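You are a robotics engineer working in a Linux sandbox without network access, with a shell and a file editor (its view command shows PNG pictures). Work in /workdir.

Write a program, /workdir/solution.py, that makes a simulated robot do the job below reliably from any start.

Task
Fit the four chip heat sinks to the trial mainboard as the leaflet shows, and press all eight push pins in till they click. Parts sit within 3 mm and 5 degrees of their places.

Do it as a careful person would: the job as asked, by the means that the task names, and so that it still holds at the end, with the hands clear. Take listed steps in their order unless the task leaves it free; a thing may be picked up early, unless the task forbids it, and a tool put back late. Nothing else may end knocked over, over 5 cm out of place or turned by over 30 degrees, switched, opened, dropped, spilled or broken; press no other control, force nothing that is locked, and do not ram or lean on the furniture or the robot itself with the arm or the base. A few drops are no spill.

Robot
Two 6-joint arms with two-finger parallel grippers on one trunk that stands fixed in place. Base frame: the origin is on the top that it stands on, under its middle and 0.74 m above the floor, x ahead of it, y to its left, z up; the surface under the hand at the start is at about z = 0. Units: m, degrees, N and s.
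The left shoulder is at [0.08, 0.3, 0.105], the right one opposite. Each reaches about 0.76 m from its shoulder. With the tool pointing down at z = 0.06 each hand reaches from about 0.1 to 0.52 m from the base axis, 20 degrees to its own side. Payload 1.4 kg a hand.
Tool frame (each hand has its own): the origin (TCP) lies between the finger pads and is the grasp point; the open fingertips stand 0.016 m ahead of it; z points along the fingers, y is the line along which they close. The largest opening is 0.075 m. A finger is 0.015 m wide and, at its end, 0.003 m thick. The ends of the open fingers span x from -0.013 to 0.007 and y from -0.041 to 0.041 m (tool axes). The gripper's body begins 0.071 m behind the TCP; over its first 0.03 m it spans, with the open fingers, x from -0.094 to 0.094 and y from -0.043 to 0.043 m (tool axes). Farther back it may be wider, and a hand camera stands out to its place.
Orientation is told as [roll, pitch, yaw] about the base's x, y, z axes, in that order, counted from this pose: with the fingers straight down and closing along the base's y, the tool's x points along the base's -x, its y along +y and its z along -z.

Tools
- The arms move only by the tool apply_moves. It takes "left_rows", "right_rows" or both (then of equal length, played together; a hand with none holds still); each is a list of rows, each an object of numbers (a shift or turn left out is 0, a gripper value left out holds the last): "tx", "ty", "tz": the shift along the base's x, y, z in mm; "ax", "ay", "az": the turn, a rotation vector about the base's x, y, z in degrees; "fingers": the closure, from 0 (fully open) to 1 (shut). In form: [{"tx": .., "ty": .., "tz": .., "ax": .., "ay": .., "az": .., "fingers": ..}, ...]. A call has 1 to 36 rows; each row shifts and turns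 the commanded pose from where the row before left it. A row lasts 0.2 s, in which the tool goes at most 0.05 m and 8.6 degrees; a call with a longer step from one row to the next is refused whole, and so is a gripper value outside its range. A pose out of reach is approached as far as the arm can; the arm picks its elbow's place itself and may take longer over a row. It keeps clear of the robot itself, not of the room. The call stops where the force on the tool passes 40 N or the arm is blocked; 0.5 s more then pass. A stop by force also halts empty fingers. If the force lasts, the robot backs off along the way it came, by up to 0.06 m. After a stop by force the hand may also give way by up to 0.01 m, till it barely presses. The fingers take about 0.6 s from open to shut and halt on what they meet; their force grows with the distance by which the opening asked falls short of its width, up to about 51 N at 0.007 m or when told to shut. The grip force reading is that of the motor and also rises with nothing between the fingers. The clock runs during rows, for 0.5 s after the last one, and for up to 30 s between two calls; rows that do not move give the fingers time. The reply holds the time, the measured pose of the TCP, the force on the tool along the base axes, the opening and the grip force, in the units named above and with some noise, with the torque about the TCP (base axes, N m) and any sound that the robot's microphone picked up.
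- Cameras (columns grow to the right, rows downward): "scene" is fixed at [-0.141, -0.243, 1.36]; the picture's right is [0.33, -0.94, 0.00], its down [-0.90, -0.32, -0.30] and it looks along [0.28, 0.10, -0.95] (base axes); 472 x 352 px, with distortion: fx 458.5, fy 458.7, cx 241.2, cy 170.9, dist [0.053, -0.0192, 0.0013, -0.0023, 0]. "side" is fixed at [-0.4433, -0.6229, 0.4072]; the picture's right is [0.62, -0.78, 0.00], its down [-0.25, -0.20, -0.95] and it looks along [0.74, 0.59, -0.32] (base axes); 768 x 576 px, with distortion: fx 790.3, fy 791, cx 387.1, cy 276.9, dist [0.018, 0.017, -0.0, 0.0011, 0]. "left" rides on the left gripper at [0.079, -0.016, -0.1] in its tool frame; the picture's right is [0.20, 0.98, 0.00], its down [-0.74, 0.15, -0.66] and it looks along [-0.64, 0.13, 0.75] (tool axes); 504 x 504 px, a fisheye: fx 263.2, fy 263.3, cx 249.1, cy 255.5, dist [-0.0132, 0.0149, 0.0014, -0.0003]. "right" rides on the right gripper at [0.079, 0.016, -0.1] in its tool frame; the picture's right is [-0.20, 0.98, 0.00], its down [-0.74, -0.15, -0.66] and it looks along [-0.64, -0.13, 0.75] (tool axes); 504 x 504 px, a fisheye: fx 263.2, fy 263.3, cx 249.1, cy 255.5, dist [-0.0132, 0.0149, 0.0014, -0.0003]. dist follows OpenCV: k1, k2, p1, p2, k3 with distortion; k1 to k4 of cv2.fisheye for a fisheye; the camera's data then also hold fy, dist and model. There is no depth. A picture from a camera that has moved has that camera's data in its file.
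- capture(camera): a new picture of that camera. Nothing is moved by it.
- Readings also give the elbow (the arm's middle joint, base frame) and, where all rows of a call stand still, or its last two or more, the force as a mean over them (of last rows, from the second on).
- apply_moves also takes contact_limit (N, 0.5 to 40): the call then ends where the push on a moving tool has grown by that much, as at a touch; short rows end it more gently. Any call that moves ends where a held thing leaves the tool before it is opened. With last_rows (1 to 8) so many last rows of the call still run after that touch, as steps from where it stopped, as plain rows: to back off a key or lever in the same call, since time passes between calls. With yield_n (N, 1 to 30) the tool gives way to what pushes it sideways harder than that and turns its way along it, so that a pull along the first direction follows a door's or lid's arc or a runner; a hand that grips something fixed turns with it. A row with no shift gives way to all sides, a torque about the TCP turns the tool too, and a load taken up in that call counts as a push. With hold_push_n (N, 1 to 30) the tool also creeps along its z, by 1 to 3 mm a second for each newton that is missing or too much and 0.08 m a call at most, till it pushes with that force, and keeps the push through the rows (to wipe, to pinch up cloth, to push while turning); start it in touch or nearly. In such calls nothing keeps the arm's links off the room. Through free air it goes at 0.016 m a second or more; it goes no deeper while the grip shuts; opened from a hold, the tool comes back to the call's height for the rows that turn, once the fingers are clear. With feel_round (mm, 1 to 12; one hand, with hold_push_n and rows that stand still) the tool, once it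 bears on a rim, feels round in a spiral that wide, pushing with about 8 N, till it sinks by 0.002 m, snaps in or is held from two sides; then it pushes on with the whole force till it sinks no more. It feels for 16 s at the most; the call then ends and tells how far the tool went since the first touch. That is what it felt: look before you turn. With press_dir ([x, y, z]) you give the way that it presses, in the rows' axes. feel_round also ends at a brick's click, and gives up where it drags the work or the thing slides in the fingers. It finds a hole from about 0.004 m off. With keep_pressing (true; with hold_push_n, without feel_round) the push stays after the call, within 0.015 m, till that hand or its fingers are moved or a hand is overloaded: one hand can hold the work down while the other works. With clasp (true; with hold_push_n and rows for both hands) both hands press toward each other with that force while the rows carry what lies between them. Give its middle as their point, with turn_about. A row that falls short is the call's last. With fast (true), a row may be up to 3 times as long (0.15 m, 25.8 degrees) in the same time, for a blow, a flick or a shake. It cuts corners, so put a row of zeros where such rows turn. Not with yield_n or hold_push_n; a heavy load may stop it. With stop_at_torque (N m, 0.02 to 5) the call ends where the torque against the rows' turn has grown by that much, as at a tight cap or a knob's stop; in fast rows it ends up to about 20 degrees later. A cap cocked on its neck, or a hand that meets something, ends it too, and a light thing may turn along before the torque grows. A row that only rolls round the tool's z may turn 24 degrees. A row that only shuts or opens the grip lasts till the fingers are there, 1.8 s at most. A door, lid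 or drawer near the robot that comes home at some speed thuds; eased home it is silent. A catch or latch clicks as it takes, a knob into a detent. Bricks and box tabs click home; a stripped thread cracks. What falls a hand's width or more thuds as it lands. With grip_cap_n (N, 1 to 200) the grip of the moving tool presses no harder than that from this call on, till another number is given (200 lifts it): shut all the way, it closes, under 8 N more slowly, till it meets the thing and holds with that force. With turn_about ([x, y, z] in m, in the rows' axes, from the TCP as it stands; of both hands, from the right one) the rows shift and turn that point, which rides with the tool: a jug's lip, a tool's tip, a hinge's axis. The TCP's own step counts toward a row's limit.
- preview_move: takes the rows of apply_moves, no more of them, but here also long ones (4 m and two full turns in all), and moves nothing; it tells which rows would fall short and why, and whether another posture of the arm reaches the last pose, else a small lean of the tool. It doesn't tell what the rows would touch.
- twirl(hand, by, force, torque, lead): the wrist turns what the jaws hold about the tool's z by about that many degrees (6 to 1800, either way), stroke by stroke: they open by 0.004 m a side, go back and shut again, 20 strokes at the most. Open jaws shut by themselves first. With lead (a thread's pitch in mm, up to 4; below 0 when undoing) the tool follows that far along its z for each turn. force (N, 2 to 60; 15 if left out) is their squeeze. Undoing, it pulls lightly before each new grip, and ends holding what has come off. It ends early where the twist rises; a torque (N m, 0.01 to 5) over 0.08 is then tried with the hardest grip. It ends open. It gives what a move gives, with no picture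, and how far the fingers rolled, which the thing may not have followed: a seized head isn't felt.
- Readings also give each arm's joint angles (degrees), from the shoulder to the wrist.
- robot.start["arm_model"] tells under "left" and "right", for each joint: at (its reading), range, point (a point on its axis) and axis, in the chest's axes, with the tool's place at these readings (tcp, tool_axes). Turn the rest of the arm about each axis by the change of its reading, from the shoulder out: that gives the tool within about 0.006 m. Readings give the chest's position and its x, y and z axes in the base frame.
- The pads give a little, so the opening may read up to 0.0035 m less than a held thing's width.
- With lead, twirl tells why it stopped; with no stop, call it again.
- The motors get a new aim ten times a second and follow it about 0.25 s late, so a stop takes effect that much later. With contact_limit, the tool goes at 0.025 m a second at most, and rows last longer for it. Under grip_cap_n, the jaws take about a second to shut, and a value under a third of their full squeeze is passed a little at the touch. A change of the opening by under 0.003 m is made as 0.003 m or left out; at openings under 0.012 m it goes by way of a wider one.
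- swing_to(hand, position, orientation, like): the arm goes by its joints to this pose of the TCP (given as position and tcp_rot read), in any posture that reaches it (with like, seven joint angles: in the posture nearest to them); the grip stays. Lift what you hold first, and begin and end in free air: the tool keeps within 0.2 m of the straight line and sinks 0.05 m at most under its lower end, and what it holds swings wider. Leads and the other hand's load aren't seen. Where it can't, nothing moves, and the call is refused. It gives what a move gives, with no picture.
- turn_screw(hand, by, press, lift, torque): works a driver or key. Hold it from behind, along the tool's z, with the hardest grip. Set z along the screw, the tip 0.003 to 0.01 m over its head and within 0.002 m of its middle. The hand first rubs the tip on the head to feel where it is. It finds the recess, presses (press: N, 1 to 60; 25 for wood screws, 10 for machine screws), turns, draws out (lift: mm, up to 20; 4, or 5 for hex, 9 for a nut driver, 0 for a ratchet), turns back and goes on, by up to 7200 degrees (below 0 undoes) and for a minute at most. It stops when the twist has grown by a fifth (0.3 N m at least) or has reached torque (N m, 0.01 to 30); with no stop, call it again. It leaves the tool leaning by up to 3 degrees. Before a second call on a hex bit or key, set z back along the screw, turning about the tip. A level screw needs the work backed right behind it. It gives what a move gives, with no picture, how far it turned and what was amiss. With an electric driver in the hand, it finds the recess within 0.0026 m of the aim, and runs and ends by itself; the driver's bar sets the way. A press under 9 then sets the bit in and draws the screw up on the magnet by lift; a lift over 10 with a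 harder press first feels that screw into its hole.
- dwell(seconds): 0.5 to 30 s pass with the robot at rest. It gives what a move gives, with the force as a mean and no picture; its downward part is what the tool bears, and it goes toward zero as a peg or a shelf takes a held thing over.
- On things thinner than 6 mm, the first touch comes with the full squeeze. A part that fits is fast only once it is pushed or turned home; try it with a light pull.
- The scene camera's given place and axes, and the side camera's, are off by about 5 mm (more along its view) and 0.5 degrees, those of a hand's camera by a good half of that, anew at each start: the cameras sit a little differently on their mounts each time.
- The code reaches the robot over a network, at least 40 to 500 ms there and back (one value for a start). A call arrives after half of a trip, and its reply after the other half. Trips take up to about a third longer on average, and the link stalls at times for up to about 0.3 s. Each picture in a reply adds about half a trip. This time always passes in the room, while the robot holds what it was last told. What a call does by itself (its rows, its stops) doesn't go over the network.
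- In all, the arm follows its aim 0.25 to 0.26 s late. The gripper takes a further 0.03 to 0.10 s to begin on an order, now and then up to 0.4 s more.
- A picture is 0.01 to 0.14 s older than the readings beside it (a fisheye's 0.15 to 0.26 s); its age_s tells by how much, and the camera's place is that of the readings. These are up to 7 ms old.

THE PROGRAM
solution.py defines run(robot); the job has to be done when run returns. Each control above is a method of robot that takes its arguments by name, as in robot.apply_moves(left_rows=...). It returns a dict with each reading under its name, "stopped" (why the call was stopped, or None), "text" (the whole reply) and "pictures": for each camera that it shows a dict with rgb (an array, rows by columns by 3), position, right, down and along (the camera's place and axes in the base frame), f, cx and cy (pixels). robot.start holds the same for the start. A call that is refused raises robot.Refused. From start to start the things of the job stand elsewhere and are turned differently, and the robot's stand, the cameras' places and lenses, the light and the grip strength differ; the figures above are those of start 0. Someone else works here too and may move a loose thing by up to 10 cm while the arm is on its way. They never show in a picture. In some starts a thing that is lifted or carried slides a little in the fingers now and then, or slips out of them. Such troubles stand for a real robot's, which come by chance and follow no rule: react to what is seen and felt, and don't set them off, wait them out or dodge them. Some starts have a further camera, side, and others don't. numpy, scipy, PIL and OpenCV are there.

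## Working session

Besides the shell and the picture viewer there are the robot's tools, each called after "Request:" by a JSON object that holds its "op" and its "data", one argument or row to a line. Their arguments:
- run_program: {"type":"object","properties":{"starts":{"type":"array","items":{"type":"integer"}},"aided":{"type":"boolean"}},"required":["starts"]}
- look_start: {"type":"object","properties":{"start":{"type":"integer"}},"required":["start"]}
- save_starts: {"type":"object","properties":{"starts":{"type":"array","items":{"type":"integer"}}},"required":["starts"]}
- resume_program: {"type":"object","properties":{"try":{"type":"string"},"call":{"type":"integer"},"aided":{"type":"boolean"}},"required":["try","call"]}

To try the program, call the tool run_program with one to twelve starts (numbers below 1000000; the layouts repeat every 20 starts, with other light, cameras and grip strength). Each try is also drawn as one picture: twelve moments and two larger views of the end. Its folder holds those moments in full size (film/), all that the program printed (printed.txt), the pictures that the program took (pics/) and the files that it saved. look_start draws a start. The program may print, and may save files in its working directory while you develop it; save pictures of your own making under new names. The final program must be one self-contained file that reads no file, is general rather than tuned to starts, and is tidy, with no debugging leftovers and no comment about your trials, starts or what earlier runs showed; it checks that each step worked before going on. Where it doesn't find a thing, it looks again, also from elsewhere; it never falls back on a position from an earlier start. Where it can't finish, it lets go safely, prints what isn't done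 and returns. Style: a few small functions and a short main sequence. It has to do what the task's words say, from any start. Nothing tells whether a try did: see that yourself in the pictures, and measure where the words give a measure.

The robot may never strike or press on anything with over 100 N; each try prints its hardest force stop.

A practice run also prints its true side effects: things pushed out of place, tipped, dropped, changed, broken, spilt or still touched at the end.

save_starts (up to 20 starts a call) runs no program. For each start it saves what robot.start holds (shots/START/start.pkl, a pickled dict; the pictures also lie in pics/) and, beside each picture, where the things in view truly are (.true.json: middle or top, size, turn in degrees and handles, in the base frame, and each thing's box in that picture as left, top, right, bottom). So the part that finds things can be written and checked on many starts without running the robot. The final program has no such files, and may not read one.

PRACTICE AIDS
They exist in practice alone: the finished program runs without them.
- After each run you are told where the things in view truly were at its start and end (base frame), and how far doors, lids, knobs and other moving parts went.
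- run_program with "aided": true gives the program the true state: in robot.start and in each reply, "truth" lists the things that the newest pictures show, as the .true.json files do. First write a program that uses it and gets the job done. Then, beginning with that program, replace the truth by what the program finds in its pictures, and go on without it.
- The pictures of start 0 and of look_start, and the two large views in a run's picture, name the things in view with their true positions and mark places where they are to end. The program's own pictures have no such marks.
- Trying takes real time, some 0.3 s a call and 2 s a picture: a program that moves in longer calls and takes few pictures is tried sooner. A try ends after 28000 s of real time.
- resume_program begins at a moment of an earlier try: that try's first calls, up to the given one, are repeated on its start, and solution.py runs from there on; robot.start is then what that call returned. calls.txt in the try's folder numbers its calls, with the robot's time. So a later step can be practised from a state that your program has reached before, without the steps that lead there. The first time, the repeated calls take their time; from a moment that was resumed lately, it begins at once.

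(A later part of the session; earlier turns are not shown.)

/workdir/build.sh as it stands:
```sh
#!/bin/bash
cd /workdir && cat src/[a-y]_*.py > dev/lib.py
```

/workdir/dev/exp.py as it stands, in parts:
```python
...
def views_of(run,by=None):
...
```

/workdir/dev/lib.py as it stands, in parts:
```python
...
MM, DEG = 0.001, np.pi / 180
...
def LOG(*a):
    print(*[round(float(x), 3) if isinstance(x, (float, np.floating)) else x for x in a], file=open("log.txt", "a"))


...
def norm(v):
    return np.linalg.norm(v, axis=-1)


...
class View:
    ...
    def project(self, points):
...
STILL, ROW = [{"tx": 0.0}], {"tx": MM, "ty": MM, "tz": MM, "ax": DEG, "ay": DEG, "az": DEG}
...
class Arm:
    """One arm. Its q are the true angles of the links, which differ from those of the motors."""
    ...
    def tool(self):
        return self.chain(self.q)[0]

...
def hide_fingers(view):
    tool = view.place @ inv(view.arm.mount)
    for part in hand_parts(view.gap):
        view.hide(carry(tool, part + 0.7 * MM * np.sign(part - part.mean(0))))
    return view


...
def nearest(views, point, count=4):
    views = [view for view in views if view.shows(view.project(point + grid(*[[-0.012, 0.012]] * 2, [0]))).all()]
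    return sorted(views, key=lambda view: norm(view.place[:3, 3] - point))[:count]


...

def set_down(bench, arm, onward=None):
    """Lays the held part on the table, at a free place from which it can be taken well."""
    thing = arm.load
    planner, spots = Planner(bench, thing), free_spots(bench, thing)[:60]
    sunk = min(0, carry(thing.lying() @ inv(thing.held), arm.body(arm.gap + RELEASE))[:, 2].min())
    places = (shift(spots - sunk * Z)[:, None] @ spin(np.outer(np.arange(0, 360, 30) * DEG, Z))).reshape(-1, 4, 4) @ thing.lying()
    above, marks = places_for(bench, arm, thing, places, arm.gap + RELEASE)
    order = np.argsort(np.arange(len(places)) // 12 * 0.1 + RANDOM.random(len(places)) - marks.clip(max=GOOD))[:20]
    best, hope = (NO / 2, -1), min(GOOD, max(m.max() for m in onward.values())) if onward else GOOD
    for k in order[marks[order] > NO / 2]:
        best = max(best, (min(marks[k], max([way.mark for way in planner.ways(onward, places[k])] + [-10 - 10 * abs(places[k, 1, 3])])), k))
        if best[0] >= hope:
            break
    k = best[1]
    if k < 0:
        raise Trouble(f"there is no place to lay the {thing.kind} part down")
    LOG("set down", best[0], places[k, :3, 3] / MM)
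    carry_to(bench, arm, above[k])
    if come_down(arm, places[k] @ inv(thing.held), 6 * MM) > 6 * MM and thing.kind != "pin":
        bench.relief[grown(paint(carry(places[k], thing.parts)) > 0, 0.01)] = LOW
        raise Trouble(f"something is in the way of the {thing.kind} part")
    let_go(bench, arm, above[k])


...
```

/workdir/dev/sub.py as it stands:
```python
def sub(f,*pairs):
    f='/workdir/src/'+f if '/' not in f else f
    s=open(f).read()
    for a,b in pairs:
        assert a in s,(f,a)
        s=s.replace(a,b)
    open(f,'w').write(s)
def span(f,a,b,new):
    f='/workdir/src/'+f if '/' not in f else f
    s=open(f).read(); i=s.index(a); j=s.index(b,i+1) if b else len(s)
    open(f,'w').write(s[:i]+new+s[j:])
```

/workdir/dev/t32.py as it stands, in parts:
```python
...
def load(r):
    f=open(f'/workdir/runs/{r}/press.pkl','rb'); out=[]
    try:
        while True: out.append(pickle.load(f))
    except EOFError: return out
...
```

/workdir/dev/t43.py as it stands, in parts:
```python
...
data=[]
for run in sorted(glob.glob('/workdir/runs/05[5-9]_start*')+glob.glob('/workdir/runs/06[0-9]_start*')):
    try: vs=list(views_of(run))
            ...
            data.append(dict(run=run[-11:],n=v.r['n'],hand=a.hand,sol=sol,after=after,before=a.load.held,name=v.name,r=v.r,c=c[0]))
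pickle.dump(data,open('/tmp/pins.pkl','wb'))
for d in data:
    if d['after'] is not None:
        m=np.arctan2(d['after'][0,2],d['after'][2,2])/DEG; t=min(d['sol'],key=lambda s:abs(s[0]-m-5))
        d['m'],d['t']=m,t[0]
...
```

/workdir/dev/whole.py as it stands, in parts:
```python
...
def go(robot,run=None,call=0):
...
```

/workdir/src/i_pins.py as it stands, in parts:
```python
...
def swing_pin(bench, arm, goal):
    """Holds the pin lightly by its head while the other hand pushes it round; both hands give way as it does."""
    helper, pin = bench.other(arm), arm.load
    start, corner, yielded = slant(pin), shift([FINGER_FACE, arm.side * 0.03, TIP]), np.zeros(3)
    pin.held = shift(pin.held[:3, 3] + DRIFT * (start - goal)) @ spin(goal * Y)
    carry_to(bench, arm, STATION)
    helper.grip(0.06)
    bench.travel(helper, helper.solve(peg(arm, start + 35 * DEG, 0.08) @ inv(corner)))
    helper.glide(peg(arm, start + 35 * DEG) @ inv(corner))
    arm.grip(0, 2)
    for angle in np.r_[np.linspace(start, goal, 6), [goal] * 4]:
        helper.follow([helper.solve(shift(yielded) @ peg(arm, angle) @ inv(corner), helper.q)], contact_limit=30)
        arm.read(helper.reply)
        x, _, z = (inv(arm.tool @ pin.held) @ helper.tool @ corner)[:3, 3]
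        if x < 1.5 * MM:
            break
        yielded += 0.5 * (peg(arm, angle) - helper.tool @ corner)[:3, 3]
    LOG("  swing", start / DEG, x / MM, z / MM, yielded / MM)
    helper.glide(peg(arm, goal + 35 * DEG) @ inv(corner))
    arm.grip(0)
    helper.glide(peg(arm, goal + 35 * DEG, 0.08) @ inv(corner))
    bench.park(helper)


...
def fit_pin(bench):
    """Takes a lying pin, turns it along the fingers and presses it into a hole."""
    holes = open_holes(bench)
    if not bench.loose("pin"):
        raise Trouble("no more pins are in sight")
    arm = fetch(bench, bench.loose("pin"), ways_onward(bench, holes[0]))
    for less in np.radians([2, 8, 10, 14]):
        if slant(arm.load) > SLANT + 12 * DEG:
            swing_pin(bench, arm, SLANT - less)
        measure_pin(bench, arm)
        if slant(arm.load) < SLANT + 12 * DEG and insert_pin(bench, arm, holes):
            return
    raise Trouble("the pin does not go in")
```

```bash
cd /workdir && sed -e "s#glob.glob('/workdir/runs/05\[5-9\]_start\*')+glob.glob('/workdir/runs/06\[0-9\]_start\*')#glob.glob('/workdir/runs/'+sys.argv[1]+'_start*')#" -e "s#/tmp/pins.pkl#/tmp/pins2.pkl#" -e "s/abs(s\[0\]-m-5)/abs(s[0]-m)/" dev/t43.py > dev/t55.py && python dev/t55.py 070
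```

```text
070_start66 l 18/17 25/26 27/28 15/11 22/22 26/24 25/25
070_start66 r 24/24
070_start70 l 26/28 25/26 28/28 31/31
070_start70 r 32/37 29/28 29/30 24/27
070_start71 l 16/22 23/16 17/17 25/26
070_start71 r 27/30 21/20 24/23 20/18
070_start72 r 26/28 26/28 26/25 24/24 17/20 20/20 31/34 33/34
070_start86 l 22/22 21/22 25/28 14/12 27/27 17/19 31/29
070_start86 r 21/21
070_start89 l 26/26 24/30 31/32 25/26
070_start89 r 25/24 17/16 23/26 22/22
```

```bash
cd /workdir && python - <<'EOF'
import sys; sys.path.insert(0,'dev')
from sub import *
sub('src/i_pins.py',("np.radians([2, 8, 10, 14])","np.radians([-3, 4, 8, 12])"))
EOF
./build.sh
cat > dev/dropexp.py <<'EOF'
"""Test only: opens the fingers in the middle of some carries, to see how the program gets on from a dropped part."""
import whole, inspect
from whole import *
def patch(kinds,seed=0,chance=1.0,most=4):
    rng=np.random.default_rng(seed); done=[]
    play=Arm.play
    def dropping(arm,rows,**options):
        st=[f.function for f in inspect.stack()[:8]]
        if arm.load and 'carry_to' in st and 'travel' in st and arm.load.kind in kinds and len(rows)>6 and len(done)<most and (arm.load.kind=='pin' or arm.load.kind not in done) and rng.random()<chance and 'set_down' not in st:
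            done.append(arm.load.kind)
            m=int(rng.integers(1,len(rows)-1)); rows=[dict(r) for r in rows[:m+2]]; rows[m]['fingers']=float(max(0,1-(arm.gap+0.012)/0.075))
            play(arm,rows); t=arm.reply['text']; play(arm,[{'fingers':1.0}]+STILL)
            LOG('DROP',arm.load.kind,st[3:6],m,(arm.tool@arm.load.held)[:3,3]/MM,'thud' in t)
            arm.reply=dict(arm.reply,stopped='the held thing left the tool'); arm.aim=arm.told; arm.aim_known=False
            return False
        return play(arm,rows,**options)
    Arm.play=dropping
def stop(b): raise SystemError
EOF
cat > solution.py <<'EOF'
import sys; sys.path.insert(0,'/workdir/dev')
import whole, dropexp
def run(robot):
    dropexp.patch(list(whole.SINKS),int(robot.start['left_position'][0]*1e4)); whole.lib.open_holes=dropexp.stop; whole.go(robot)
EOF
```

```text
(no output)
```

Request:
{"op": "run_program", "data": {
  "starts": [73,74,75,76],
  "aided": true
}}

```text
start 73: the program ran to its end; ended at 1577 s after 768 calls; force stops 0; side effects: none; picture: runs/074_start73/film.png
truly, at the start (base frame, m): chip heat sink middle [0.417, 0.309, 0.013], turned 179.0 degrees; chip heat sink middle [0.45, 0.132, 0.009], turned -140.0 degrees; chip heat sink middle [0.206, 0.178, 0.012], turned -155.0 degrees; chip heat sink middle [0.326, 0.128, 0.008], turned -135.0 degrees; push pin middle [0.119, -0.132, 0.004], turned 17.0 degrees; push pin middle [0.467, -0.402, 0.004], turned 94.0 degrees; push pin middle [0.227, -0.263, 0.004], turned -107.0 degrees; push pin middle [0.247, -0.207, 0.004], turned -75.0 degrees; push pin middle [0.139, -0.052, 0.004], turned -86.0 degrees; push pin middle [0.406, -0.257, 0.004], turned 159.0 degrees; push pin middle [0.257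, -0.122, 0.01], turned -125.0 degrees; push pin middle [0.39, -0.182, 0.011], turned -20.0 degrees; carton middle [0.48, 0.475, 0.045], turned 0.0 degrees; carton middle [0.48, -0.555, 0.045], turned 0.0 degrees; trial mainboard leaflet middle [0.611, -0.042, 0.133], turned -90.0 degrees; carton middle [0.48, 0.705, 0.045], turned 0.0 degrees
truly, at the end (base frame, m): chip heat sink middle [0.4, 0.008, 0.026], turned 90.0 degrees; chip heat sink middle [0.402, -0.11, 0.022], turned -90.0 degrees; chip heat sink middle [0.309, 0.006, 0.028], turned 41.0 degrees; chip heat sink middle [0.326, 0.128, 0.008], turned -135.0 degrees; push pin middle [0.119, -0.132, 0.004], turned 17.0 degrees; push pin middle [0.467, -0.402, 0.004], turned 94.0 degrees; push pin middle [0.227, -0.263, 0.004], turned -107.0 degrees; push pin middle [0.247, -0.207, 0.004], turned -75.0 degrees; push pin middle [0.139, -0.052, 0.004], turned -86.0 degrees; push pin middle [0.406, -0.257, 0.004], turned 159.0 degrees; push pin middle [0.213, -0.041, 0.004], turned 14.0 degrees; push pin middle [0.172, 0.083, 0.004], turned 164.0 degrees; carton middle [0.48, -0.555, 0.045], turned 0.0 degrees; carton middle [0.48, 0.475, 0.045], turned 0.0 degrees; carton middle [0.48, 0.705, 0.045], turned 0.0 degrees; fin pack middle [0.285, 0.925, 0.01], turned -90.0 degrees
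7 troubles; Not fitted: the blue sink, the silver sink, 8 of the pins

start 74: the program ran to its end; ended at 1835 s after 845 calls; force stops 0; side effects: none; picture: runs/074_start74/film.png
truly, at the start (base frame, m): chip heat sink middle [0.384, 0.174, 0.013], turned 74.0 degrees; chip heat sink middle [0.17, 0.077, 0.009], turned -55.0 degrees; chip heat sink middle [0.402, 0.301, 0.012], turned -137.0 degrees; chip heat sink middle [0.23, 0.262, 0.008], turned 12.0 degrees; push pin middle [0.49, -0.299, 0.004], turned -69.0 degrees; push pin middle [0.226, -0.152, 0.004], turned 48.0 degrees; push pin middle [0.388, -0.192, 0.008], turned -78.0 degrees; push pin middle [0.41, -0.25, 0.004], turned 171.0 degrees; push pin middle [0.275, -0.318, 0.004], turned -109.0 degrees; push pin middle [0.428, -0.353, 0.004], turned -19.0 degrees; push pin middle [0.265, -0.224, 0.004], turned 50.0 degrees; push pin middle [0.257, -0.087, 0.01], turned 173.0 degrees; carton middle [0.48, 0.475, 0.045], turned 0.0 degrees; carton middle [0.48, -0.555, 0.045], turned 0.0 degrees; trial mainboard leaflet middle [0.599, -0.039, 0.133], turned -94.0 degrees; carton middle [0.48, 0.705, 0.045], turned 0.0 degrees
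truly, at the end (base frame, m): chip heat sink middle [0.4, 0.008, 0.026], turned 90.0 degrees; chip heat sink middle [0.423, -0.042, 0.036], turned -90.0 degrees; chip heat sink middle [0.402, 0.301, 0.012], turned -137.0 degrees; chip heat sink middle [0.23, 0.262, 0.008], turned 12.0 degrees; push pin middle [0.49, -0.299, 0.004], turned -69.0 degrees; push pin middle [0.226, -0.152, 0.004], turned 48.0 degrees; push pin middle [0.183, -0.075, 0.004], turned 0.0 degrees; push pin middle [0.41, -0.25, 0.004], turned 171.0 degrees; push pin middle [0.275, -0.318, 0.004], turned -109.0 degrees; push pin middle [0.428, -0.353, 0.004], turned -19.0 degrees; push pin middle [0.265, -0.224, 0.004], turned 50.0 degrees; push pin middle [0.253, 0.14, 0.004], turned -103.0 degrees; carton middle [0.48, -0.555, 0.045], turned 0.0 degrees; carton middle [0.48, 0.475, 0.045], turned 0.0 degrees; carton middle [0.48, 0.705, 0.045], turned 0.0 degrees; fin pack middle [0.285, 0.925, 0.01], turned -90.0 degrees
6 troubles; Not fitted: the gold sink, the blue sink, the silver sink, 8 of the pins

start 75: the program ran to its end; ended at 1327 s after 710 calls; force stops 0; side effects: none; picture: runs/074_start75/film.png
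truly, at the start (base frame, m): chip heat sink middle [0.495, 0.302, 0.013], turned -29.0 degrees; chip heat sink middle [0.185, 0.324, 0.009], turned 25.0 degrees; chip heat sink middle [0.207, 0.188, 0.012], turned -8.0 degrees; chip heat sink middle [0.343, 0.145, 0.008], turned -78.0 degrees; push pin middle [0.27, 0.041, 0.012], turned 106.0 degrees; push pin middle [0.421, -0.352, 0.004], turned -109.0 degrees; push pin middle [0.458, -0.248, 0.004], turned -46.0 degrees; push pin middle [0.331, -0.459, 0.004], turned 84.0 degrees; push pin middle [0.495, 0.028, 0.004], turned 39.0 degrees; push pin middle [0.474, -0.078, 0.004], turned 11.0 degrees; push pin middle [0.171, -0.167, 0.004], turned -114.0 degrees; push pin middle [0.266, -0.323, 0.004], turned -104.0 degrees; carton middle [0.48, 0.475, 0.045], turned 0.0 degrees; carton middle [0.48, -0.555, 0.045], turned 0.0 degrees; trial mainboard leaflet middle [0.624, -0.04, 0.133], turned -90.0 degrees; carton middle [0.48, 0.705, 0.045], turned 0.0 degrees
truly, at the end (base frame, m): chip heat sink middle [0.4, 0.008, 0.026], turned -90.0 degrees; chip heat sink middle [0.402, -0.11, 0.022], turned 90.0 degrees; chip heat sink middle [0.302, 0.055, 0.026], turned -66.0 degrees; chip heat sink middle [0.343, 0.145, 0.008], turned -78.0 degrees; push pin middle [0.216, 0.006, 0.004], turned 102.0 degrees; push pin middle [0.421, -0.352, 0.004], turned -109.0 degrees; push pin middle [0.458, -0.248, 0.004], turned -46.0 degrees; push pin middle [0.331, -0.459, 0.004], turned 84.0 degrees; push pin middle [0.495, 0.028, 0.004], turned 106.0 degrees; push pin middle [0.474, -0.078, 0.004], turned 11.0 degrees; push pin middle [0.171, -0.167, 0.004], turned -114.0 degrees; push pin middle [0.266, -0.323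, 0.004], turned -104.0 degrees; carton middle [0.48, -0.555, 0.045], turned 0.0 degrees; carton middle [0.48, 0.475, 0.045], turned 0.0 degrees; carton middle [0.48, 0.705, 0.045], turned 0.0 degrees; fin pack middle [0.285, 0.925, 0.01], turned -90.0 degrees
7 troubles; Not fitted: the blue sink, the silver sink, 8 of the pins

start 76: the program ran to its end; ended at 1168 s after 606 calls; force stops 0; side effects: none; picture: runs/074_start76/film.png
truly, at the start (base frame, m): chip heat sink middle [0.181, 0.208, 0.013], turned -127.0 degrees; chip heat sink middle [0.325, 0.382, 0.009], turned -138.0 degrees; chip heat sink middle [0.368, 0.54, 0.012], turned 171.0 degrees; chip heat sink middle [0.205, 0.426, 0.008], turned -3.0 degrees; push pin middle [0.197, -0.232, 0.004], turned 172.0 degrees; push pin middle [0.264, -0.193, 0.004], turned -123.0 degrees; push pin middle [0.213, -0.044, 0.004], turned 132.0 degrees; push pin middle [0.516, -0.082, 0.004], turned -37.0 degrees; push pin middle [0.228, 0.239, 0.004], turned 174.0 degrees; push pin middle [0.21, 0.011, 0.004], turned 102.0 degrees; push pin middle [0.442, -0.092, 0.004], turned 56.0 degrees; push pin middle [0.344, 0.005, 0.004], turned -103.0 degrees; carton middle [0.48, -0.355, 0.045], turned 0.0 degrees; trial mainboard leaflet middle [0.625, 0.176, 0.133], turned -91.0 degrees; carton middle [0.48, 0.675, 0.045], turned 0.0 degrees
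truly, at the end (base frame, m): chip heat sink middle [0.4, 0.208, 0.026], turned 90.0 degrees; chip heat sink middle [0.335, 0.118, 0.026], turned 10.0 degrees; chip heat sink middle [0.386, 0.475, 0.012], turned 159.0 degrees; chip heat sink middle [0.205, 0.426, 0.008], turned -3.0 degrees; push pin middle [0.197, -0.232, 0.004], turned 172.0 degrees; push pin middle [0.264, -0.193, 0.004], turned -123.0 degrees; push pin middle [0.213, -0.044, 0.004], turned 132.0 degrees; push pin middle [0.516, -0.082, 0.004], turned -37.0 degrees; push pin middle [0.228, 0.239, 0.004], turned 174.0 degrees; push pin middle [0.21, 0.011, 0.004], turned 102.0 degrees; push pin middle [0.442, -0.092, 0.004], turned 56.0 degrees; push pin middle [0.344, 0.005, 0.004], turned -103.0 degrees; carton middle [0.48, 0.675, 0.045], turned 0.0 degrees; carton middle [0.48, -0.355, 0.045], turned 0.0 degrees
7 troubles; Not fitted: the gold sink, the blue sink, the silver sink, 8 of the pins
```

```bash
cd /workdir; for s in 73 74 75 76; do echo == $s; grep -E 'DROP|TROUB|^found [bgs]|seated|closer [bgs]' runs/074_start$s/log.txt | tail -n +5 | grep -v 'stopped on its way' | cut -c1-130 | head -30; done
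```

```text
== 73
found silver 0.567 [323.89 124.43   1.19] [-0. -0.  1.]
DROP black ['carry_to', 'seat_sink', 'fit_sink'] 5 [429.65 160.48  92.21] False
found black 0.733 [435.95 218.44   0.41] [ 0. -0.  1.]
  seated 0.742 [-0.32 -0.28  0.01  0.13 -0.01 -0.13]
DROP gold ['carry_to', 'seat_sink', 'fit_sink'] 7 [462.78 109.79  65.91] False
found gold 0.743 [450.77 148.05   0.95] [-0. -0.  1.]
  seated 0.774 [ 0.05 -1.18  0.75  0.16 -0.02 -0.33]
DROP blue ['carry_to', 'seat_sink', 'fit_sink'] 10 [258.24  69.9  123.7 ] True
TROUBLE the blue sink is not on its chip
TROUBLE the blue sink is not on its chip
TROUBLE the blue sink is not on its chip
TROUBLE the blue sink is not on its chip
== 74
DROP black ['carry_to', 'seat_sink', 'fit_sink'] 5 [403.46  70.09  53.86] False
closer black 0.323 0.204 [402.27 100.37   4.  ]
found black 0.422 [402.44  82.39   4.96] [-0.01  0.02  1.  ]
  seated 0.661 [ 0.22 -0.46 -0.9   0.07  0.11 -0.81]
DROP gold ['carry_to', 'seat_sink', 'fit_sink'] 18 [398.85 -77.27  80.42] False
closer gold 0.249 0.296 [422.28 -40.7   12.28]
TROUBLE the gold sink is not on its chip
closer gold 0.249 0.295 [420.3  -40.53  13.28]
closer gold 0.243 0.169 [420.5  -40.88  15.35]
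TROUBLE the gold sink is not on its chip
closer gold 0.228 0.15 [424.47 -39.25   4.01]
closer gold 0.236 0.137 [421.51 -41.24  16.39]
TROUBLE the gold sink is not on its chip
closer gold 0.256 0.226 [421.88 -41.7   16.64]
TROUBLE the gold sink is not on its chip
== 75
DROP black ['carry_to', 'seat_sink', 'fit_sink'] 7 [444.5   39.57  87.68] False
found black 0.668 [490.79  84.86  -0.64] [-0.  0.  1.]
  seated 0.762 [ 0.28 -0.12 -0.01 -0.07  0.    0.12]
DROP gold ['carry_to', 'seat_sink', 'fit_sink'] 2 [206.64 341.    59.42] False
found gold 0.742 [191.4  334.41   0.36] [-0. -0.  1.]
  seated 0.738 [ 0.15  0.06  0.59 -0.14  0.4  -0.18]
DROP blue ['carry_to', 'seat_sink', 'fit_sink'] 10 [313.01  21.77  50.13] False
closer blue 0.312 0.309 [301.39  55.83  10.82]
closer blue 0.258 0.222 [301.28  53.63   9.67]
TROUBLE the blue sink is not on its chip
closer blue 0.375 0.205 [301.99  54.1   10.97]
closer blue 0.242 0.296 [302.03  55.34  11.34]
TROUBLE the blue sink is not on its chip
closer blue 0.366 0.264 [299.93  52.94  15.12]
TROUBLE the blue sink is not on its chip
closer blue 0.262 0.318 [300.3   55.76  10.24]
found blue 0.318 [301.41  54.49  11.73] [-0.01  0.01  1.  ]
TROUBLE the blue part is no longer where it was
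== 76
DROP black ['carry_to', 'seat_sink', 'fit_sink'] 2 [187.76 206.46  35.92] False
found black 0.664 [181.   205.32   0.91] [0. 0. 1.]
TROUBLE the left hand does not hold the black part
found black 0.689 [180.21 203.93   0.59] [-0.01  0.    1.  ]
  seated 0.613 [-0.08 -0.21 -0.41  0.04 -0.   -0.31]
DROP gold ['carry_to', 'seat_sink', 'fit_sink'] 14 [408.91 126.12  79.44] False
TROUBLE the gold sink is not on its chip
TROUBLE the gold sink is not on its chip
TROUBLE the gold sink is not on its chip
TROUBLE the gold sink is not on its chip
```

```bash
cd /workdir && grep -l 'left the tool' runs/*/tap.txt | while read f; do d=$(dirname $f); n=$(grep 'left the tool' $f | head -3 | cut -d' ' -f1 | tr '\n' ' '); echo "$d calls $n picks-before: $(awk '/cut short|TROUBLE the .* hand does not hold/{exit} /^pick/{k=$2; c++} END{print c,k}' $d/log.txt)"; done; ls -d runs/*_start* | wc -l; cat runs/*/log.txt | grep -c '^pick pin';  cat runs/*/log.txt | grep -c '^pick [bgs]'; grep -h 'in hand' runs/0[5-7]*/log.txt | awk '{gsub(/[\[\]]/," "); if ($3<1 && ($4>2||$4<-2||$6>2.5||$6<-2.5)) print}' | wc -l
```

```text
runs/055_start46 calls 967  picks-before: 15 pin
runs/063_start60 calls 510  picks-before: 2 pin
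runs/070_start72 calls 395  picks-before: 8 pin
runs/074_start76 calls 199  picks-before: 1 black
132
515
249
23
```

```bash
cd /workdir && cat > dev/t56.py <<'EOF'
import sys,re; sys.path+=['/workdir/dev','/workdir']
from whole import *
T=[]
for run,c in (('074_start73',(0.309,0.006,0.028)),('074_start74',(0.423,-0.042,0.036)),('074_start75',(0.302,0.055,0.026)),('074_start76',(0.335,0.118,0.026))):
    vs=list(views_of('/workdir/runs/'+run))[-45:]; c=np.array(c)
    tr=[x for v in vs if v.r['truth'] for x in v.r['truth'] if 'sink' in x['name'] and norm(np.array(x['centre'])-c)<0.003]; print(tr[-1])
    row=[]
    for v in nearest([hide_fingers(v) for v in vs],c,3):
        im=cv2.imread(v.name); u,w=v.project(c[None])[0].astype(int); im=np.pad(im,((100,100),(100,100),(0,0)))
        row.append(cv2.resize(im[w+20:w+180,u+20:u+180],(400,400),interpolation=cv2.INTER_CUBIC))
    T.append(np.vstack(row))
cv2.imwrite('/workdir/o.png',np.hstack(T))
EOF
python dev/t56.py
```

```text
{'name': 'chip heat sink', 'centre': [0.309, 0.006, 0.028], 'size': [0.074, 0.036, 0.024], 'yaw': 41.0, 'tilt': 170, 'foot_top_z': [0.01, 0.046]}
{'name': 'chip heat sink', 'centre': [0.423, -0.042, 0.036], 'size': [0.078, 0.04, 0.018], 'yaw': -90.0, 'tilt': 27, 'foot_top_z': [0.011, 0.062]}
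{'name': 'chip heat sink', 'centre': [0.302, 0.055, 0.026], 'size': [0.074, 0.036, 0.024], 'yaw': -66.0, 'tilt': 11, 'foot_top_z': [0.006, 0.045]}
{'name': 'chip heat sink', 'centre': [0.335, 0.118, 0.026], 'size': [0.078, 0.04, 0.018], 'yaw': 10.0, 'tilt': 171, 'foot_top_z': [0.011, 0.042]}
```

View /workdir/o.png

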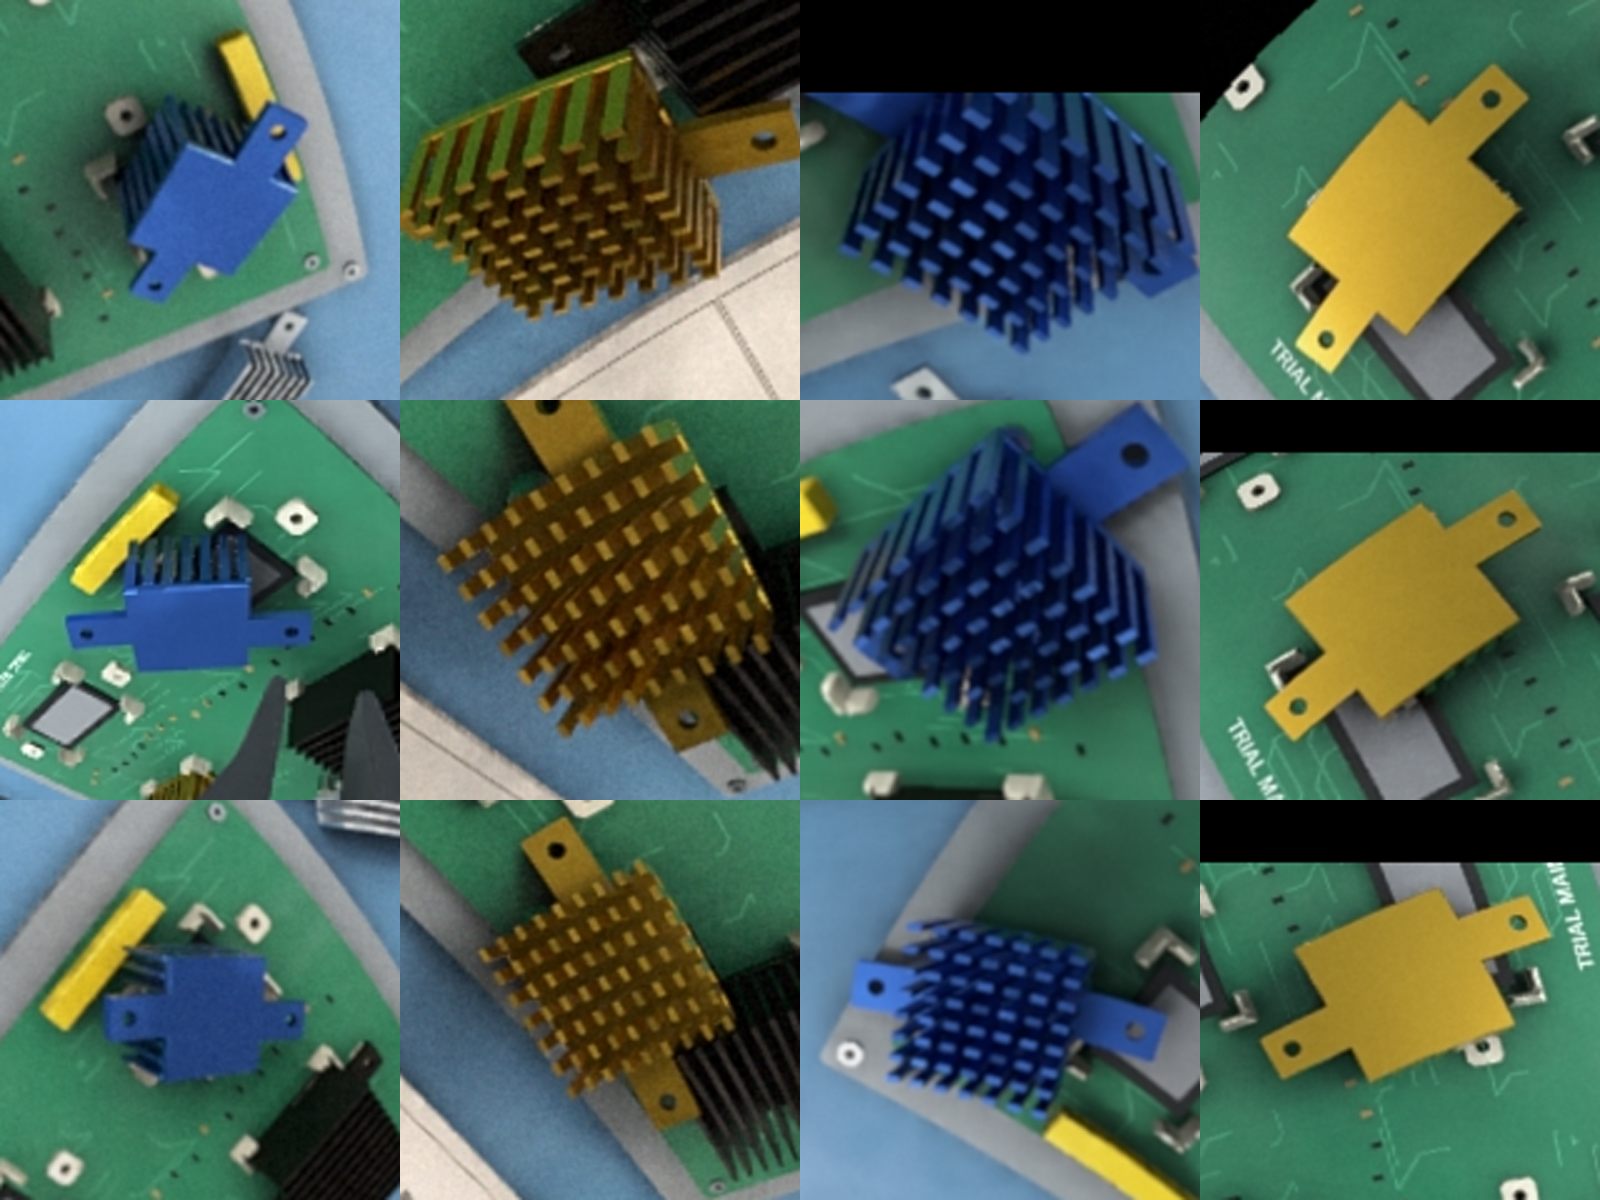

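```bash
cd /workdir && cat > solution.py <<'EOF'
import sys; sys.path.insert(0,'/workdir/dev')
import whole, dropexp
def run(robot):
    dropexp.patch(['pin'],int(robot.start['left_position'][0]*1e4),0.25,6); whole.go(robot)
EOF
```

```text
(no output)
```

Request:
{"op": "run_program", "data": {
  "starts": [77,78,79,80],
  "aided": true
}}

```text
start 77: the program ran to its end; ended at 1913 s after 992 calls; force stops 0; side effects: none; picture: runs/075_start77/film.png
truly, at the start (base frame, m): chip heat sink middle [0.124, 0.049, 0.013], turned 100.0 degrees; chip heat sink middle [0.4, 0.175, 0.009], turned 167.0 degrees; chip heat sink middle [0.194, 0.194, 0.012], turned -48.0 degrees; chip heat sink middle [0.341, 0.312, 0.008], turned 121.0 degrees; push pin middle [0.361, -0.176, 0.004], turned -171.0 degrees; push pin middle [0.448, -0.068, 0.004], turned -108.0 degrees; push pin middle [0.358, -0.307, 0.004], turned 123.0 degrees; push pin middle [0.313, -0.03, 0.015], turned 24.0 degrees; push pin middle [0.415, -0.176, 0.004], turned -7.0 degrees; push pin middle [0.051, -0.147, 0.004], turned -169.0 degrees; push pin middle [0.356, -0.027, 0.018], turned -137.0 degrees; push pin middle [0.175, -0.174, 0.004], turned -12.0 degrees; carton middle [0.43, -0.505, 0.045], turned 0.0 degrees; carton middle [0.43, 0.525, 0.045], turned 0.0 degrees; trial mainboard leaflet middle [0.578, 0.003, 0.133], turned -90.0 degrees
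truly, at the end (base frame, m): chip heat sink middle [0.35, 0.058, 0.026], turned 90.0 degrees; chip heat sink middle [0.352, -0.06, 0.022], turned 90.0 degrees; chip heat sink middle [0.268, 0.064, 0.025], turned -90.0 degrees; chip heat sink middle [0.27, -0.054, 0.021], turned 90.0 degrees; push pin middle [0.298, -0.076, 0.015], turned 157.0 degrees; push pin middle [0.27, 0.033, 0.021], turned -157.0 degrees; push pin middle [0.163, 0.097, 0.004], turned -72.0 degrees; push pin middle [0.341, 0.096, 0.021], turned 45.0 degrees; push pin middle [0.266, 0.095, 0.021], turned 8.0 degrees; push pin middle [0.051, -0.147, 0.004], turned -169.0 degrees; push pin middle [0.181, -0.037, 0.004], turned 46.0 degrees; push pin middle [0.359, 0.02, 0.021], turned -74.0 degrees; carton middle [0.43, -0.505, 0.045], turned 0.0 degrees
11 troubles; Not fitted: 4 of the pins

start 78: the program ran to its end; ended at 6234 s after 2716 calls; force stops 0; side effects: none; picture: runs/075_start78/film.png
truly, at the start (base frame, m): chip heat sink middle [0.43, 0.225, 0.013], turned -19.0 degrees; chip heat sink middle [0.359, 0.373, 0.009], turned 109.0 degrees; chip heat sink middle [0.274, 0.392, 0.012], turned -90.0 degrees; chip heat sink middle [0.251, 0.227, 0.008], turned 135.0 degrees; push pin middle [0.416, -0.204, 0.004], turned 87.0 degrees; push pin middle [0.481, 0.071, 0.004], turned -66.0 degrees; push pin middle [0.501, 0.016, 0.004], turned -54.0 degrees; push pin middle [0.479, -0.012, 0.004], turned -124.0 degrees; push pin middle [0.268, 0.09, 0.011], turned 142.0 degrees; push pin middle [0.203, -0.109, 0.004], turned -177.0 degrees; push pin middle [0.429, -0.272, 0.004], turned -37.0 degrees; push pin middle [0.351, -0.299, 0.004], turned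 -2.0 degrees; carton middle [0.48, -0.455, 0.045], turned 0.0 degrees; carton middle [0.48, 0.575, 0.045], turned 0.0 degrees; trial mainboard leaflet middle [0.624, 0.06, 0.133], turned -90.0 degrees
truly, at the end (base frame, m): chip heat sink middle [0.4, 0.108, 0.026], turned -90.0 degrees; chip heat sink middle [0.402, -0.01, 0.022], turned -90.0 degrees; chip heat sink middle [0.318, 0.114, 0.025], turned -90.0 degrees; chip heat sink middle [0.32, -0.004, 0.021], turned 90.0 degrees; push pin middle [0.065, 0.03, 0.004], turned -19.0 degrees; push pin middle [0.316, 0.145, 0.021], turned 164.0 degrees; push pin middle [0.32, 0.083, 0.021], turned 88.0 degrees; push pin middle [0.409, 0.07, 0.021], turned -60.0 degrees; push pin middle [0.398, -0.043, 0.021], turned -150.0 degrees; push pin middle [0.196, 0.082, 0.016], turned 168.0 degrees; carton middle [0.48, 0.575, 0.045], turned 0.0 degrees; carton middle [0.48, -0.455, 0.045], turned 0.0 degrees; carton middle [0.48, 0.805, 0.045], turned 0.0 degrees
13 troubles; Not fitted: 2 of the pins

start 79: the program ran to its end; ended at 2042 s after 913 calls; force stops 0; side effects: none; picture: runs/075_start79/film.png
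truly, at the start (base frame, m): chip heat sink middle [0.399, 0.158, 0.013], turned -64.0 degrees; chip heat sink middle [0.346, 0.283, 0.009], turned -132.0 degrees; chip heat sink middle [0.151, 0.088, 0.012], turned -22.0 degrees; chip heat sink middle [0.248, 0.183, 0.008], turned 12.0 degrees; push pin middle [0.476, -0.222, 0.004], turned 179.0 degrees; push pin middle [0.396, 0.377, 0.004], turned -86.0 degrees; push pin middle [0.435, -0.323, 0.004], turned -46.0 degrees; push pin middle [0.157, -0.213, 0.004], turned -12.0 degrees; push pin middle [0.218, -0.209, 0.004], turned -50.0 degrees; push pin middle [0.308, -0.417, 0.004], turned -67.0 degrees; push pin middle [0.306, -0.175, 0.011], turned -179.0 degrees; push pin middle [0.432, -0.232, 0.004], turned -31.0 degrees; carton middle [0.48, 0.475, 0.045], turned 0.0 degrees; carton middle [0.48, -0.555, 0.045], turned 0.0 degrees; trial mainboard leaflet middle [0.624, -0.04, 0.133], turned -90.0 degrees; carton middle [0.48, 0.705, 0.045], turned 0.0 degrees
truly, at the end (base frame, m): chip heat sink middle [0.4, 0.008, 0.026], turned -90.0 degrees; chip heat sink middle [0.402, -0.11, 0.022], turned 91.0 degrees; chip heat sink middle [0.318, 0.014, 0.025], turned -90.0 degrees; chip heat sink middle [0.32, -0.104, 0.021], turned -90.0 degrees; push pin middle [0.391, 0.046, 0.021], turned -173.0 degrees; push pin middle [0.396, 0.377, 0.004], turned -86.0 degrees; push pin middle [0.32, -0.017, 0.021], turned -158.0 degrees; push pin middle [0.272, -0.1, 0.014], turned -131.0 degrees; push pin middle [0.316, 0.045, 0.021], turned 90.0 degrees; push pin middle [0.341, 0.1, 0.004], turned -156.0 degrees; push pin middle [0.409, -0.03, 0.021], turned -158.0 degrees; push pin middle [0.406, -0.077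, 0.021], turned 74.0 degrees; carton middle [0.48, -0.555, 0.045], turned 0.0 degrees; carton middle [0.48, 0.475, 0.045], turned 0.0 degrees; carton middle [0.48, 0.705, 0.045], turned 0.0 degrees; fin pack middle [0.285, 0.925, 0.01], turned -90.0 degrees
6 troubles; Not fitted: 3 of the pins

start 80: the program ran to its end; ended at 3371 s after 1702 calls; force stops 0; side effects: none; picture: runs/075_start80/film.png
truly, at the start (base frame, m): chip heat sink middle [0.396, 0.153, 0.013], turned 8.0 degrees; chip heat sink middle [0.203, 0.183, 0.009], turned -162.0 degrees; chip heat sink middle [0.372, 0.257, 0.012], turned -73.0 degrees; chip heat sink middle [0.184, 0.016, 0.008], turned 129.0 degrees; push pin middle [0.3, -0.411, 0.004], turned 80.0 degrees; push pin middle [0.268, -0.121, 0.011], turned -170.0 degrees; push pin middle [0.173, -0.417, 0.004], turned 114.0 degrees; push pin middle [0.219, -0.079, 0.004], turned -164.0 degrees; push pin middle [0.452, -0.029, 0.011], turned -84.0 degrees; push pin middle [0.479, -0.202, 0.004], turned -40.0 degrees; push pin middle [0.272, -0.221, 0.004], turned -63.0 degrees; push pin middle [0.157, -0.091, 0.004], turned -47.0 degrees; carton middle [0.48, 0.475, 0.045], turned 0.0 degrees; carton middle [0.48, -0.555, 0.045], turned 0.0 degrees; trial mainboard leaflet middle [0.607, 0.068, 0.133], turned -95.0 degrees; carton middle [0.48, 0.705, 0.045], turned 0.0 degrees
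truly, at the end (base frame, m): chip heat sink middle [0.4, 0.008, 0.026], turned -90.0 degrees; chip heat sink middle [0.402, -0.11, 0.022], turned -90.0 degrees; chip heat sink middle [0.318, 0.014, 0.025], turned -90.0 degrees; chip heat sink middle [0.32, -0.104, 0.021], turned 90.0 degrees; push pin middle [0.399, 0.04, 0.02], turned 91.0 degrees; push pin middle [0.409, -0.03, 0.021], turned 74.0 degrees; push pin middle [0.32, -0.017, 0.021], turned 73.0 degrees; push pin middle [0.391, 0.046, 0.021], turned 82.0 degrees; push pin middle [0.32, -0.062, 0.021], turned 76.0 degrees; push pin middle [0.406, -0.077, 0.021], turned -104.0 degrees; push pin middle [0.398, -0.143, 0.021], turned 68.0 degrees; push pin middle [0.316, 0.045, 0.021], turned 127.0 degrees; carton middle [0.48, -0.555, 0.045], turned 0.0 degrees; carton middle [0.48, 0.475, 0.045], turned 0.0 degrees; carton middle [0.48, 0.705, 0.045], turned 0.0 degrees
12 troubles; Not fitted: 1 of the pins
```

```bash
cd /workdir; for s in 77 78 79 80; do echo == $s; sed -n '/DROP/,$p' runs/075_start$s/log.txt | grep -E 'DROP|TROUB|^found|closer' | grep -v 'stopped on its way' | sed "s/\['carry_to', //" | cut -c1-110 | uniq | head -24; done
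```

```text
== 77
DROP pin 'measure_pin', 'fit_pin'] 7 [202.95 -43.35  73.26] False
found pin 0.772 [ 162.21 -100.72    8.08] [-0.7  -0.69 -0.19]
DROP pin 'swing_pin', 'fit_pin'] 15 [295.56 -17.83 102.91] False
found pin 0.925 [293.94 -83.79  15.27] [ 0.21  0.94 -0.27]
DROP pin 'swing_pin', 'fit_pin'] 22 [254.57  16.   128.82] True
closer pin 0.602 0.853 [156.43 -39.32   2.14]
found pin 0.853 [157.56 -42.36   6.94] [ 0.79 -0.61 -0.07]
DROP pin 'measure_pin', 'fit_pin'] 8 [151.57 -47.82 109.9 ] False
found pin 0.851 [168.99 -31.16   4.46] [ 0.8  -0.58 -0.13]
DROP pin 'measure_pin', 'fit_pin'] 4 [285.47  71.94 162.25] True
found pin 0.846 [171.63 -60.74   5.4 ] [-0.32  0.88 -0.36]
DROP pin 'insert_pin', 'fit_pin'] 11 [262.94 102.45 107.37] True
found pin 0.91 [302.26   6.94  16.44] [-0.97  0.23 -0.07]
TROUBLE the left arm was stopped while lining up
== 78
DROP pin 'insert_pin', 'fit_pin'] 11 [324.07  67.02 235.43] True
closer pin 0.522 0.74 [257.43  82.49  11.7 ]
found pin 0.74 [257.4   82.44  13.14] [ 0.38  0.92 -0.11]
closer pin 0.586 0.276 [375.72 -25.48  14.68]
DROP pin 'insert_pin', 'fit_pin'] 8 [299.02   9.83 178.45] True
closer pin 0.771 0.18 [373.58 -27.28  19.24]
closer pin 0.575 0 [-53.12   2.44   9.19]
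closer pin 0.646 0.461 [372.24   6.89  20.11]
closer pin 0.531 0.371 [276.09  84.37  18.79]
closer pin 0.411 0.764 [64.4  39.89  4.59]
found pin 0.764 [66.43 37.73  7.11] [-0.86 -0.48 -0.18]
closer pin 0.582 0.294 [364.59 133.65  17.08]
DROP pin 'measure_pin', 'fit_pin'] 9 [197.86 -11.85 101.2 ] False
closer pin 0.701 0.703 [163.54   5.43   8.09]
found pin 0.703 [163.56   4.96   6.28] [-0.91  0.42 -0.07]
closer pin 0.633 0 [-104.98    1.7    16.3 ]
closer pin 0.616 0 [-49.93   4.06  10.73]
closer pin 0.721 0.465 [373.83   9.55  16.8 ]
closer pin 0.486 0 [-95.34 -14.4    2.28]
closer pin 0.592 0.444 [372.21 -28.    19.13]
closer pin 0.497 0.648 [275.71  82.25  13.77]
found pin 0.648 [272.28  81.82  18.39] [-0.1   0.98  0.16]
DROP pin 'swing_pin', 'fit_pin'] 4 [428.01  54.7   88.89] False
found pin 0.938 [508.16  89.73   3.07] [ 0.25 -0.96 -0.11]
== 79
DROP pin 'measure_pin', 'fit_pin'] 5 [212.67 -90.73  92.42] False
closer pin 0.655 0.783 [201.75 -56.03   8.59]
found pin 0.783 [200.25 -59.27   4.79] [ 0.08  0.99 -0.07]
DROP pin 'swing_pin', 'fit_pin'] 20 [246.    17.93 133.48] True
found pin 0.805 [226.37  68.83   7.66] [-0.59  0.8  -0.11]
TROUBLE the pin part is no longer where it was
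found pin 0.924 [246.98 -35.95   4.87] [ 0.55  0.77 -0.31]
TROUBLE the right arm cannot go straight there
found pin 0.867 [201.1   34.96   5.19] [-0.47  0.88 -0.07]
DROP pin 'swing_pin', 'fit_pin'] 17 [247.96 -18.09 128.76] True
found pin 0.755 [353.4   93.17   5.34] [-0.76  0.64 -0.07]
DROP pin 'insert_pin', 'fit_pin'] 7 [409.07 -61.91 114.26] False
== 80
DROP pin 'swing_pin', 'fit_pin'] 12 [256.22  35.6  122.29] True
found pin 0.784 [222.97 -20.94   5.72] [ 0.75 -0.66  0.06]
DROP pin 'swing_pin', 'fit_pin'] 10 [ 262.31 -435.43   58.41] False
found pin 0.911 [ 231.19 -425.52   11.93] [-0.89  0.36 -0.27]
DROP pin 'swing_pin', 'fit_pin'] 18 [242.99 -25.51 131.3 ] True
closer pin 0.608 0.931 [297.08 -18.13  16.81]
found pin 0.931 [297.75 -20.04  17.49] [ 0.94 -0.07  0.34]
DROP pin 'swing_pin', 'fit_pin'] 6 [214.81  37.55  48.38] False
found pin 0.837 [206.41  39.34   7.07] [-0.77  0.63 -0.11]
DROP pin 'swing_pin', 'fit_pin'] 3 [227.58  -7.17  88.96] False
closer pin 0.686 0.832 [231.95   6.72   6.4 ]
found pin 0.832 [231.49   7.11   8.04] [0.98 0.02 0.19]
DROP pin 'insert_pin', 'fit_pin'] 4 [370.4  -12.64 118.4 ] False
closer pin 0.582 0.241 [375.38 -91.46  18.63]
closer pin 0.574 0.449 [ 374.6  -126.57   19.56]
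closer pin 0.543 0.299 [418.84 -32.66  12.06]
closer pin 0.477 0.624 [403.73  42.3   17.6 ]
closer pin 0.471 0.207 [372.36 -17.95  12.36]
closer pin 0.561 0.669 [404.88 -23.68  21.34]
found pin 0.669 [409.16 -23.97  25.38] [-0.7  -0.69  0.21]
TROUBLE the pin part cannot be taken where it lies
closer pin 0.476 0 [307.85 -32.85  17.66]
closer pin 0.544 0.497 [377.73 -91.84  13.91]
TROUBLE no more pins are in sight
```

```bash
cd /workdir && tail -32 runs/075_start77/log.txt | cut -c1-130; grep -E 'stopped|blocked|short' runs/075_start77/tap.txt | tail -6 | cut -c1-400; echo; tail -12 runs/075_start79/log.txt | cut -c1-200; tail -4 runs/075_start79/tap.txt | cut -c1-400
```

```text
  barred 0.377
  barred -2.258
  barred 1.72
  barred 1.72
  barred 1.545
  barred 1.545
  barred 1.545
pick pin left 728 1.545 [  48.47 -134.28    3.62]
cut short
anchor False [10.6   1.4  -2.3   0.37 -0.17  1.66]
  spot 0.909 0.913 [ 2.42 -1.8   0.9  -1.09  0.11  1.65]
TROUBLE the left arm was stopped while lining up
== stand_back call 964 cpu 197
cut short
cut short
cut short
TROUBLE the left arm was stopped on its way
== stand_back call 971 cpu 197
cut short
cut short
cut short
TROUBLE the left arm was stopped on its way
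== stand_back call 978 cpu 197
cut short
cut short
cut short
TROUBLE the left arm was stopped on its way
== stand_back call 985 cpu 198
cut short
cut short
cut short
TROUBLE the left arm was stopped on its way
987 apply_moves {'left_rows': 35} None [0.0392, -0.1619, 0.042] [-0.2, 0.0, -0.3] 0.0395 0.1 ["left hand out of reach, approached as far as the arm can: row 1 (row 1: the arm would meet the robot's body; short by 0.047 m and 8.0 degrees)"]
988 apply_moves {'left_rows': 8} None [0.0392, -0.1619, 0.042] [0.6, -0.6, 0.3] 0.0395 0.0 ["left hand out of reach, approached as far as the arm can: row 1 (row 1: the arm would meet the robot's body; short by 0.021 m and 1.0 degrees)"]
989 apply_moves {'left_rows': 35} None [0.0393, -0.1619, 0.042] [-0.4, -1.1, 0.4] 0.0395 0.2 ["left hand out of reach, approached as far as the arm can: row 1 (row 1: the arm would meet the robot's body; short by 0.048 m and 8.0 degrees)"]
990 apply_moves {'left_rows': 8} None [0.0393, -0.1619, 0.042] [0.4, -0.6, -0.7] 0.0395 0.0 ["left hand out of reach, approached as far as the arm can: row 1 (row 1: the arm would meet the robot's body; short by 0.02 m and 1.0 degrees)"]
991 apply_moves {'left_rows': 35} None [0.0393, -0.162, 0.0419] [-0.7, -0.7, 0.3] 0.0395 0.1 ["left hand out of reach, approached as far as the arm can: row 1 (row 1: the arm would meet the robot's body; short by 0.047 m and 8.0 degrees)"]
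992 apply_moves {'left_rows': 8} None [0.0393, -0.162, 0.0419] [-0.2, -0.2, -0.2] 0.0395 0.0 ["left hand out of reach, approached as far as the arm can: row 1 (row 1: the arm would meet the robot's body; short by 0.02 m and 1.0 degrees)"]

  spot 0.939 0.653 [-2.6  -3.01  0.15 -4.49 -9.9  -0.91]
  down [ 0.02  0.68 -0.91] [-1.1, 0.0, 1.0]
  held 0.008 [-1.46  0.   10.19]
  swing 85.02 0.082 20.941 [-0.07  3.2  -2.9 ]
  in hand 1.0 [-0.33 -0.17  0.64  0.25 -1.81 -0.16]
  pin 0 31.193 [-2.7  -0.17 10.47]
insert 3.461 [ 38. -93.] [ 16.3   18.59  97.84  55.27  59.61 -71.09]
DROP pin ['carry_to', 'insert_pin', 'fit_pin'] 7 [409.07 -61.91 114.26] False
cut short
TROUBLE the right arm was stopped on its way
== stand_back call 910 cpu 161
anchor False [-0.9   0.2   3.3  -0.18  0.25 -0.09]
910 apply_moves {'right_rows': 2} None [0.4082, -0.0712, 0.1204] [-2.6, -2.0, -2.3] 0.0 40.8 []
911 apply_moves {'right_rows': 36} None [0.1873, -0.5675, 0.1904] [0.7, 2.9, -3.7] 0.0 40.5 []
912 apply_moves {'right_rows': 6} None [0.1321, -0.5749, 0.1988] [0.8, 0.2, -1.9] 0.0 40.9 []
913 swing_to {'hand': 'right', 'position': [0.12971650631747764, -0.5749717960895284, 0.20551391839208397], 'orientation': [-0.8055568784341134, -17.080465935728792, -73.73469883189516], 'like': [-75.2, -0.8, 0.0, 87.8, 76.5, 89.7, -1.7]} None [0.1312, -0.5747, 0.2021] [-0.2, 2.0, -3.3] 0.0 41.3 []
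```

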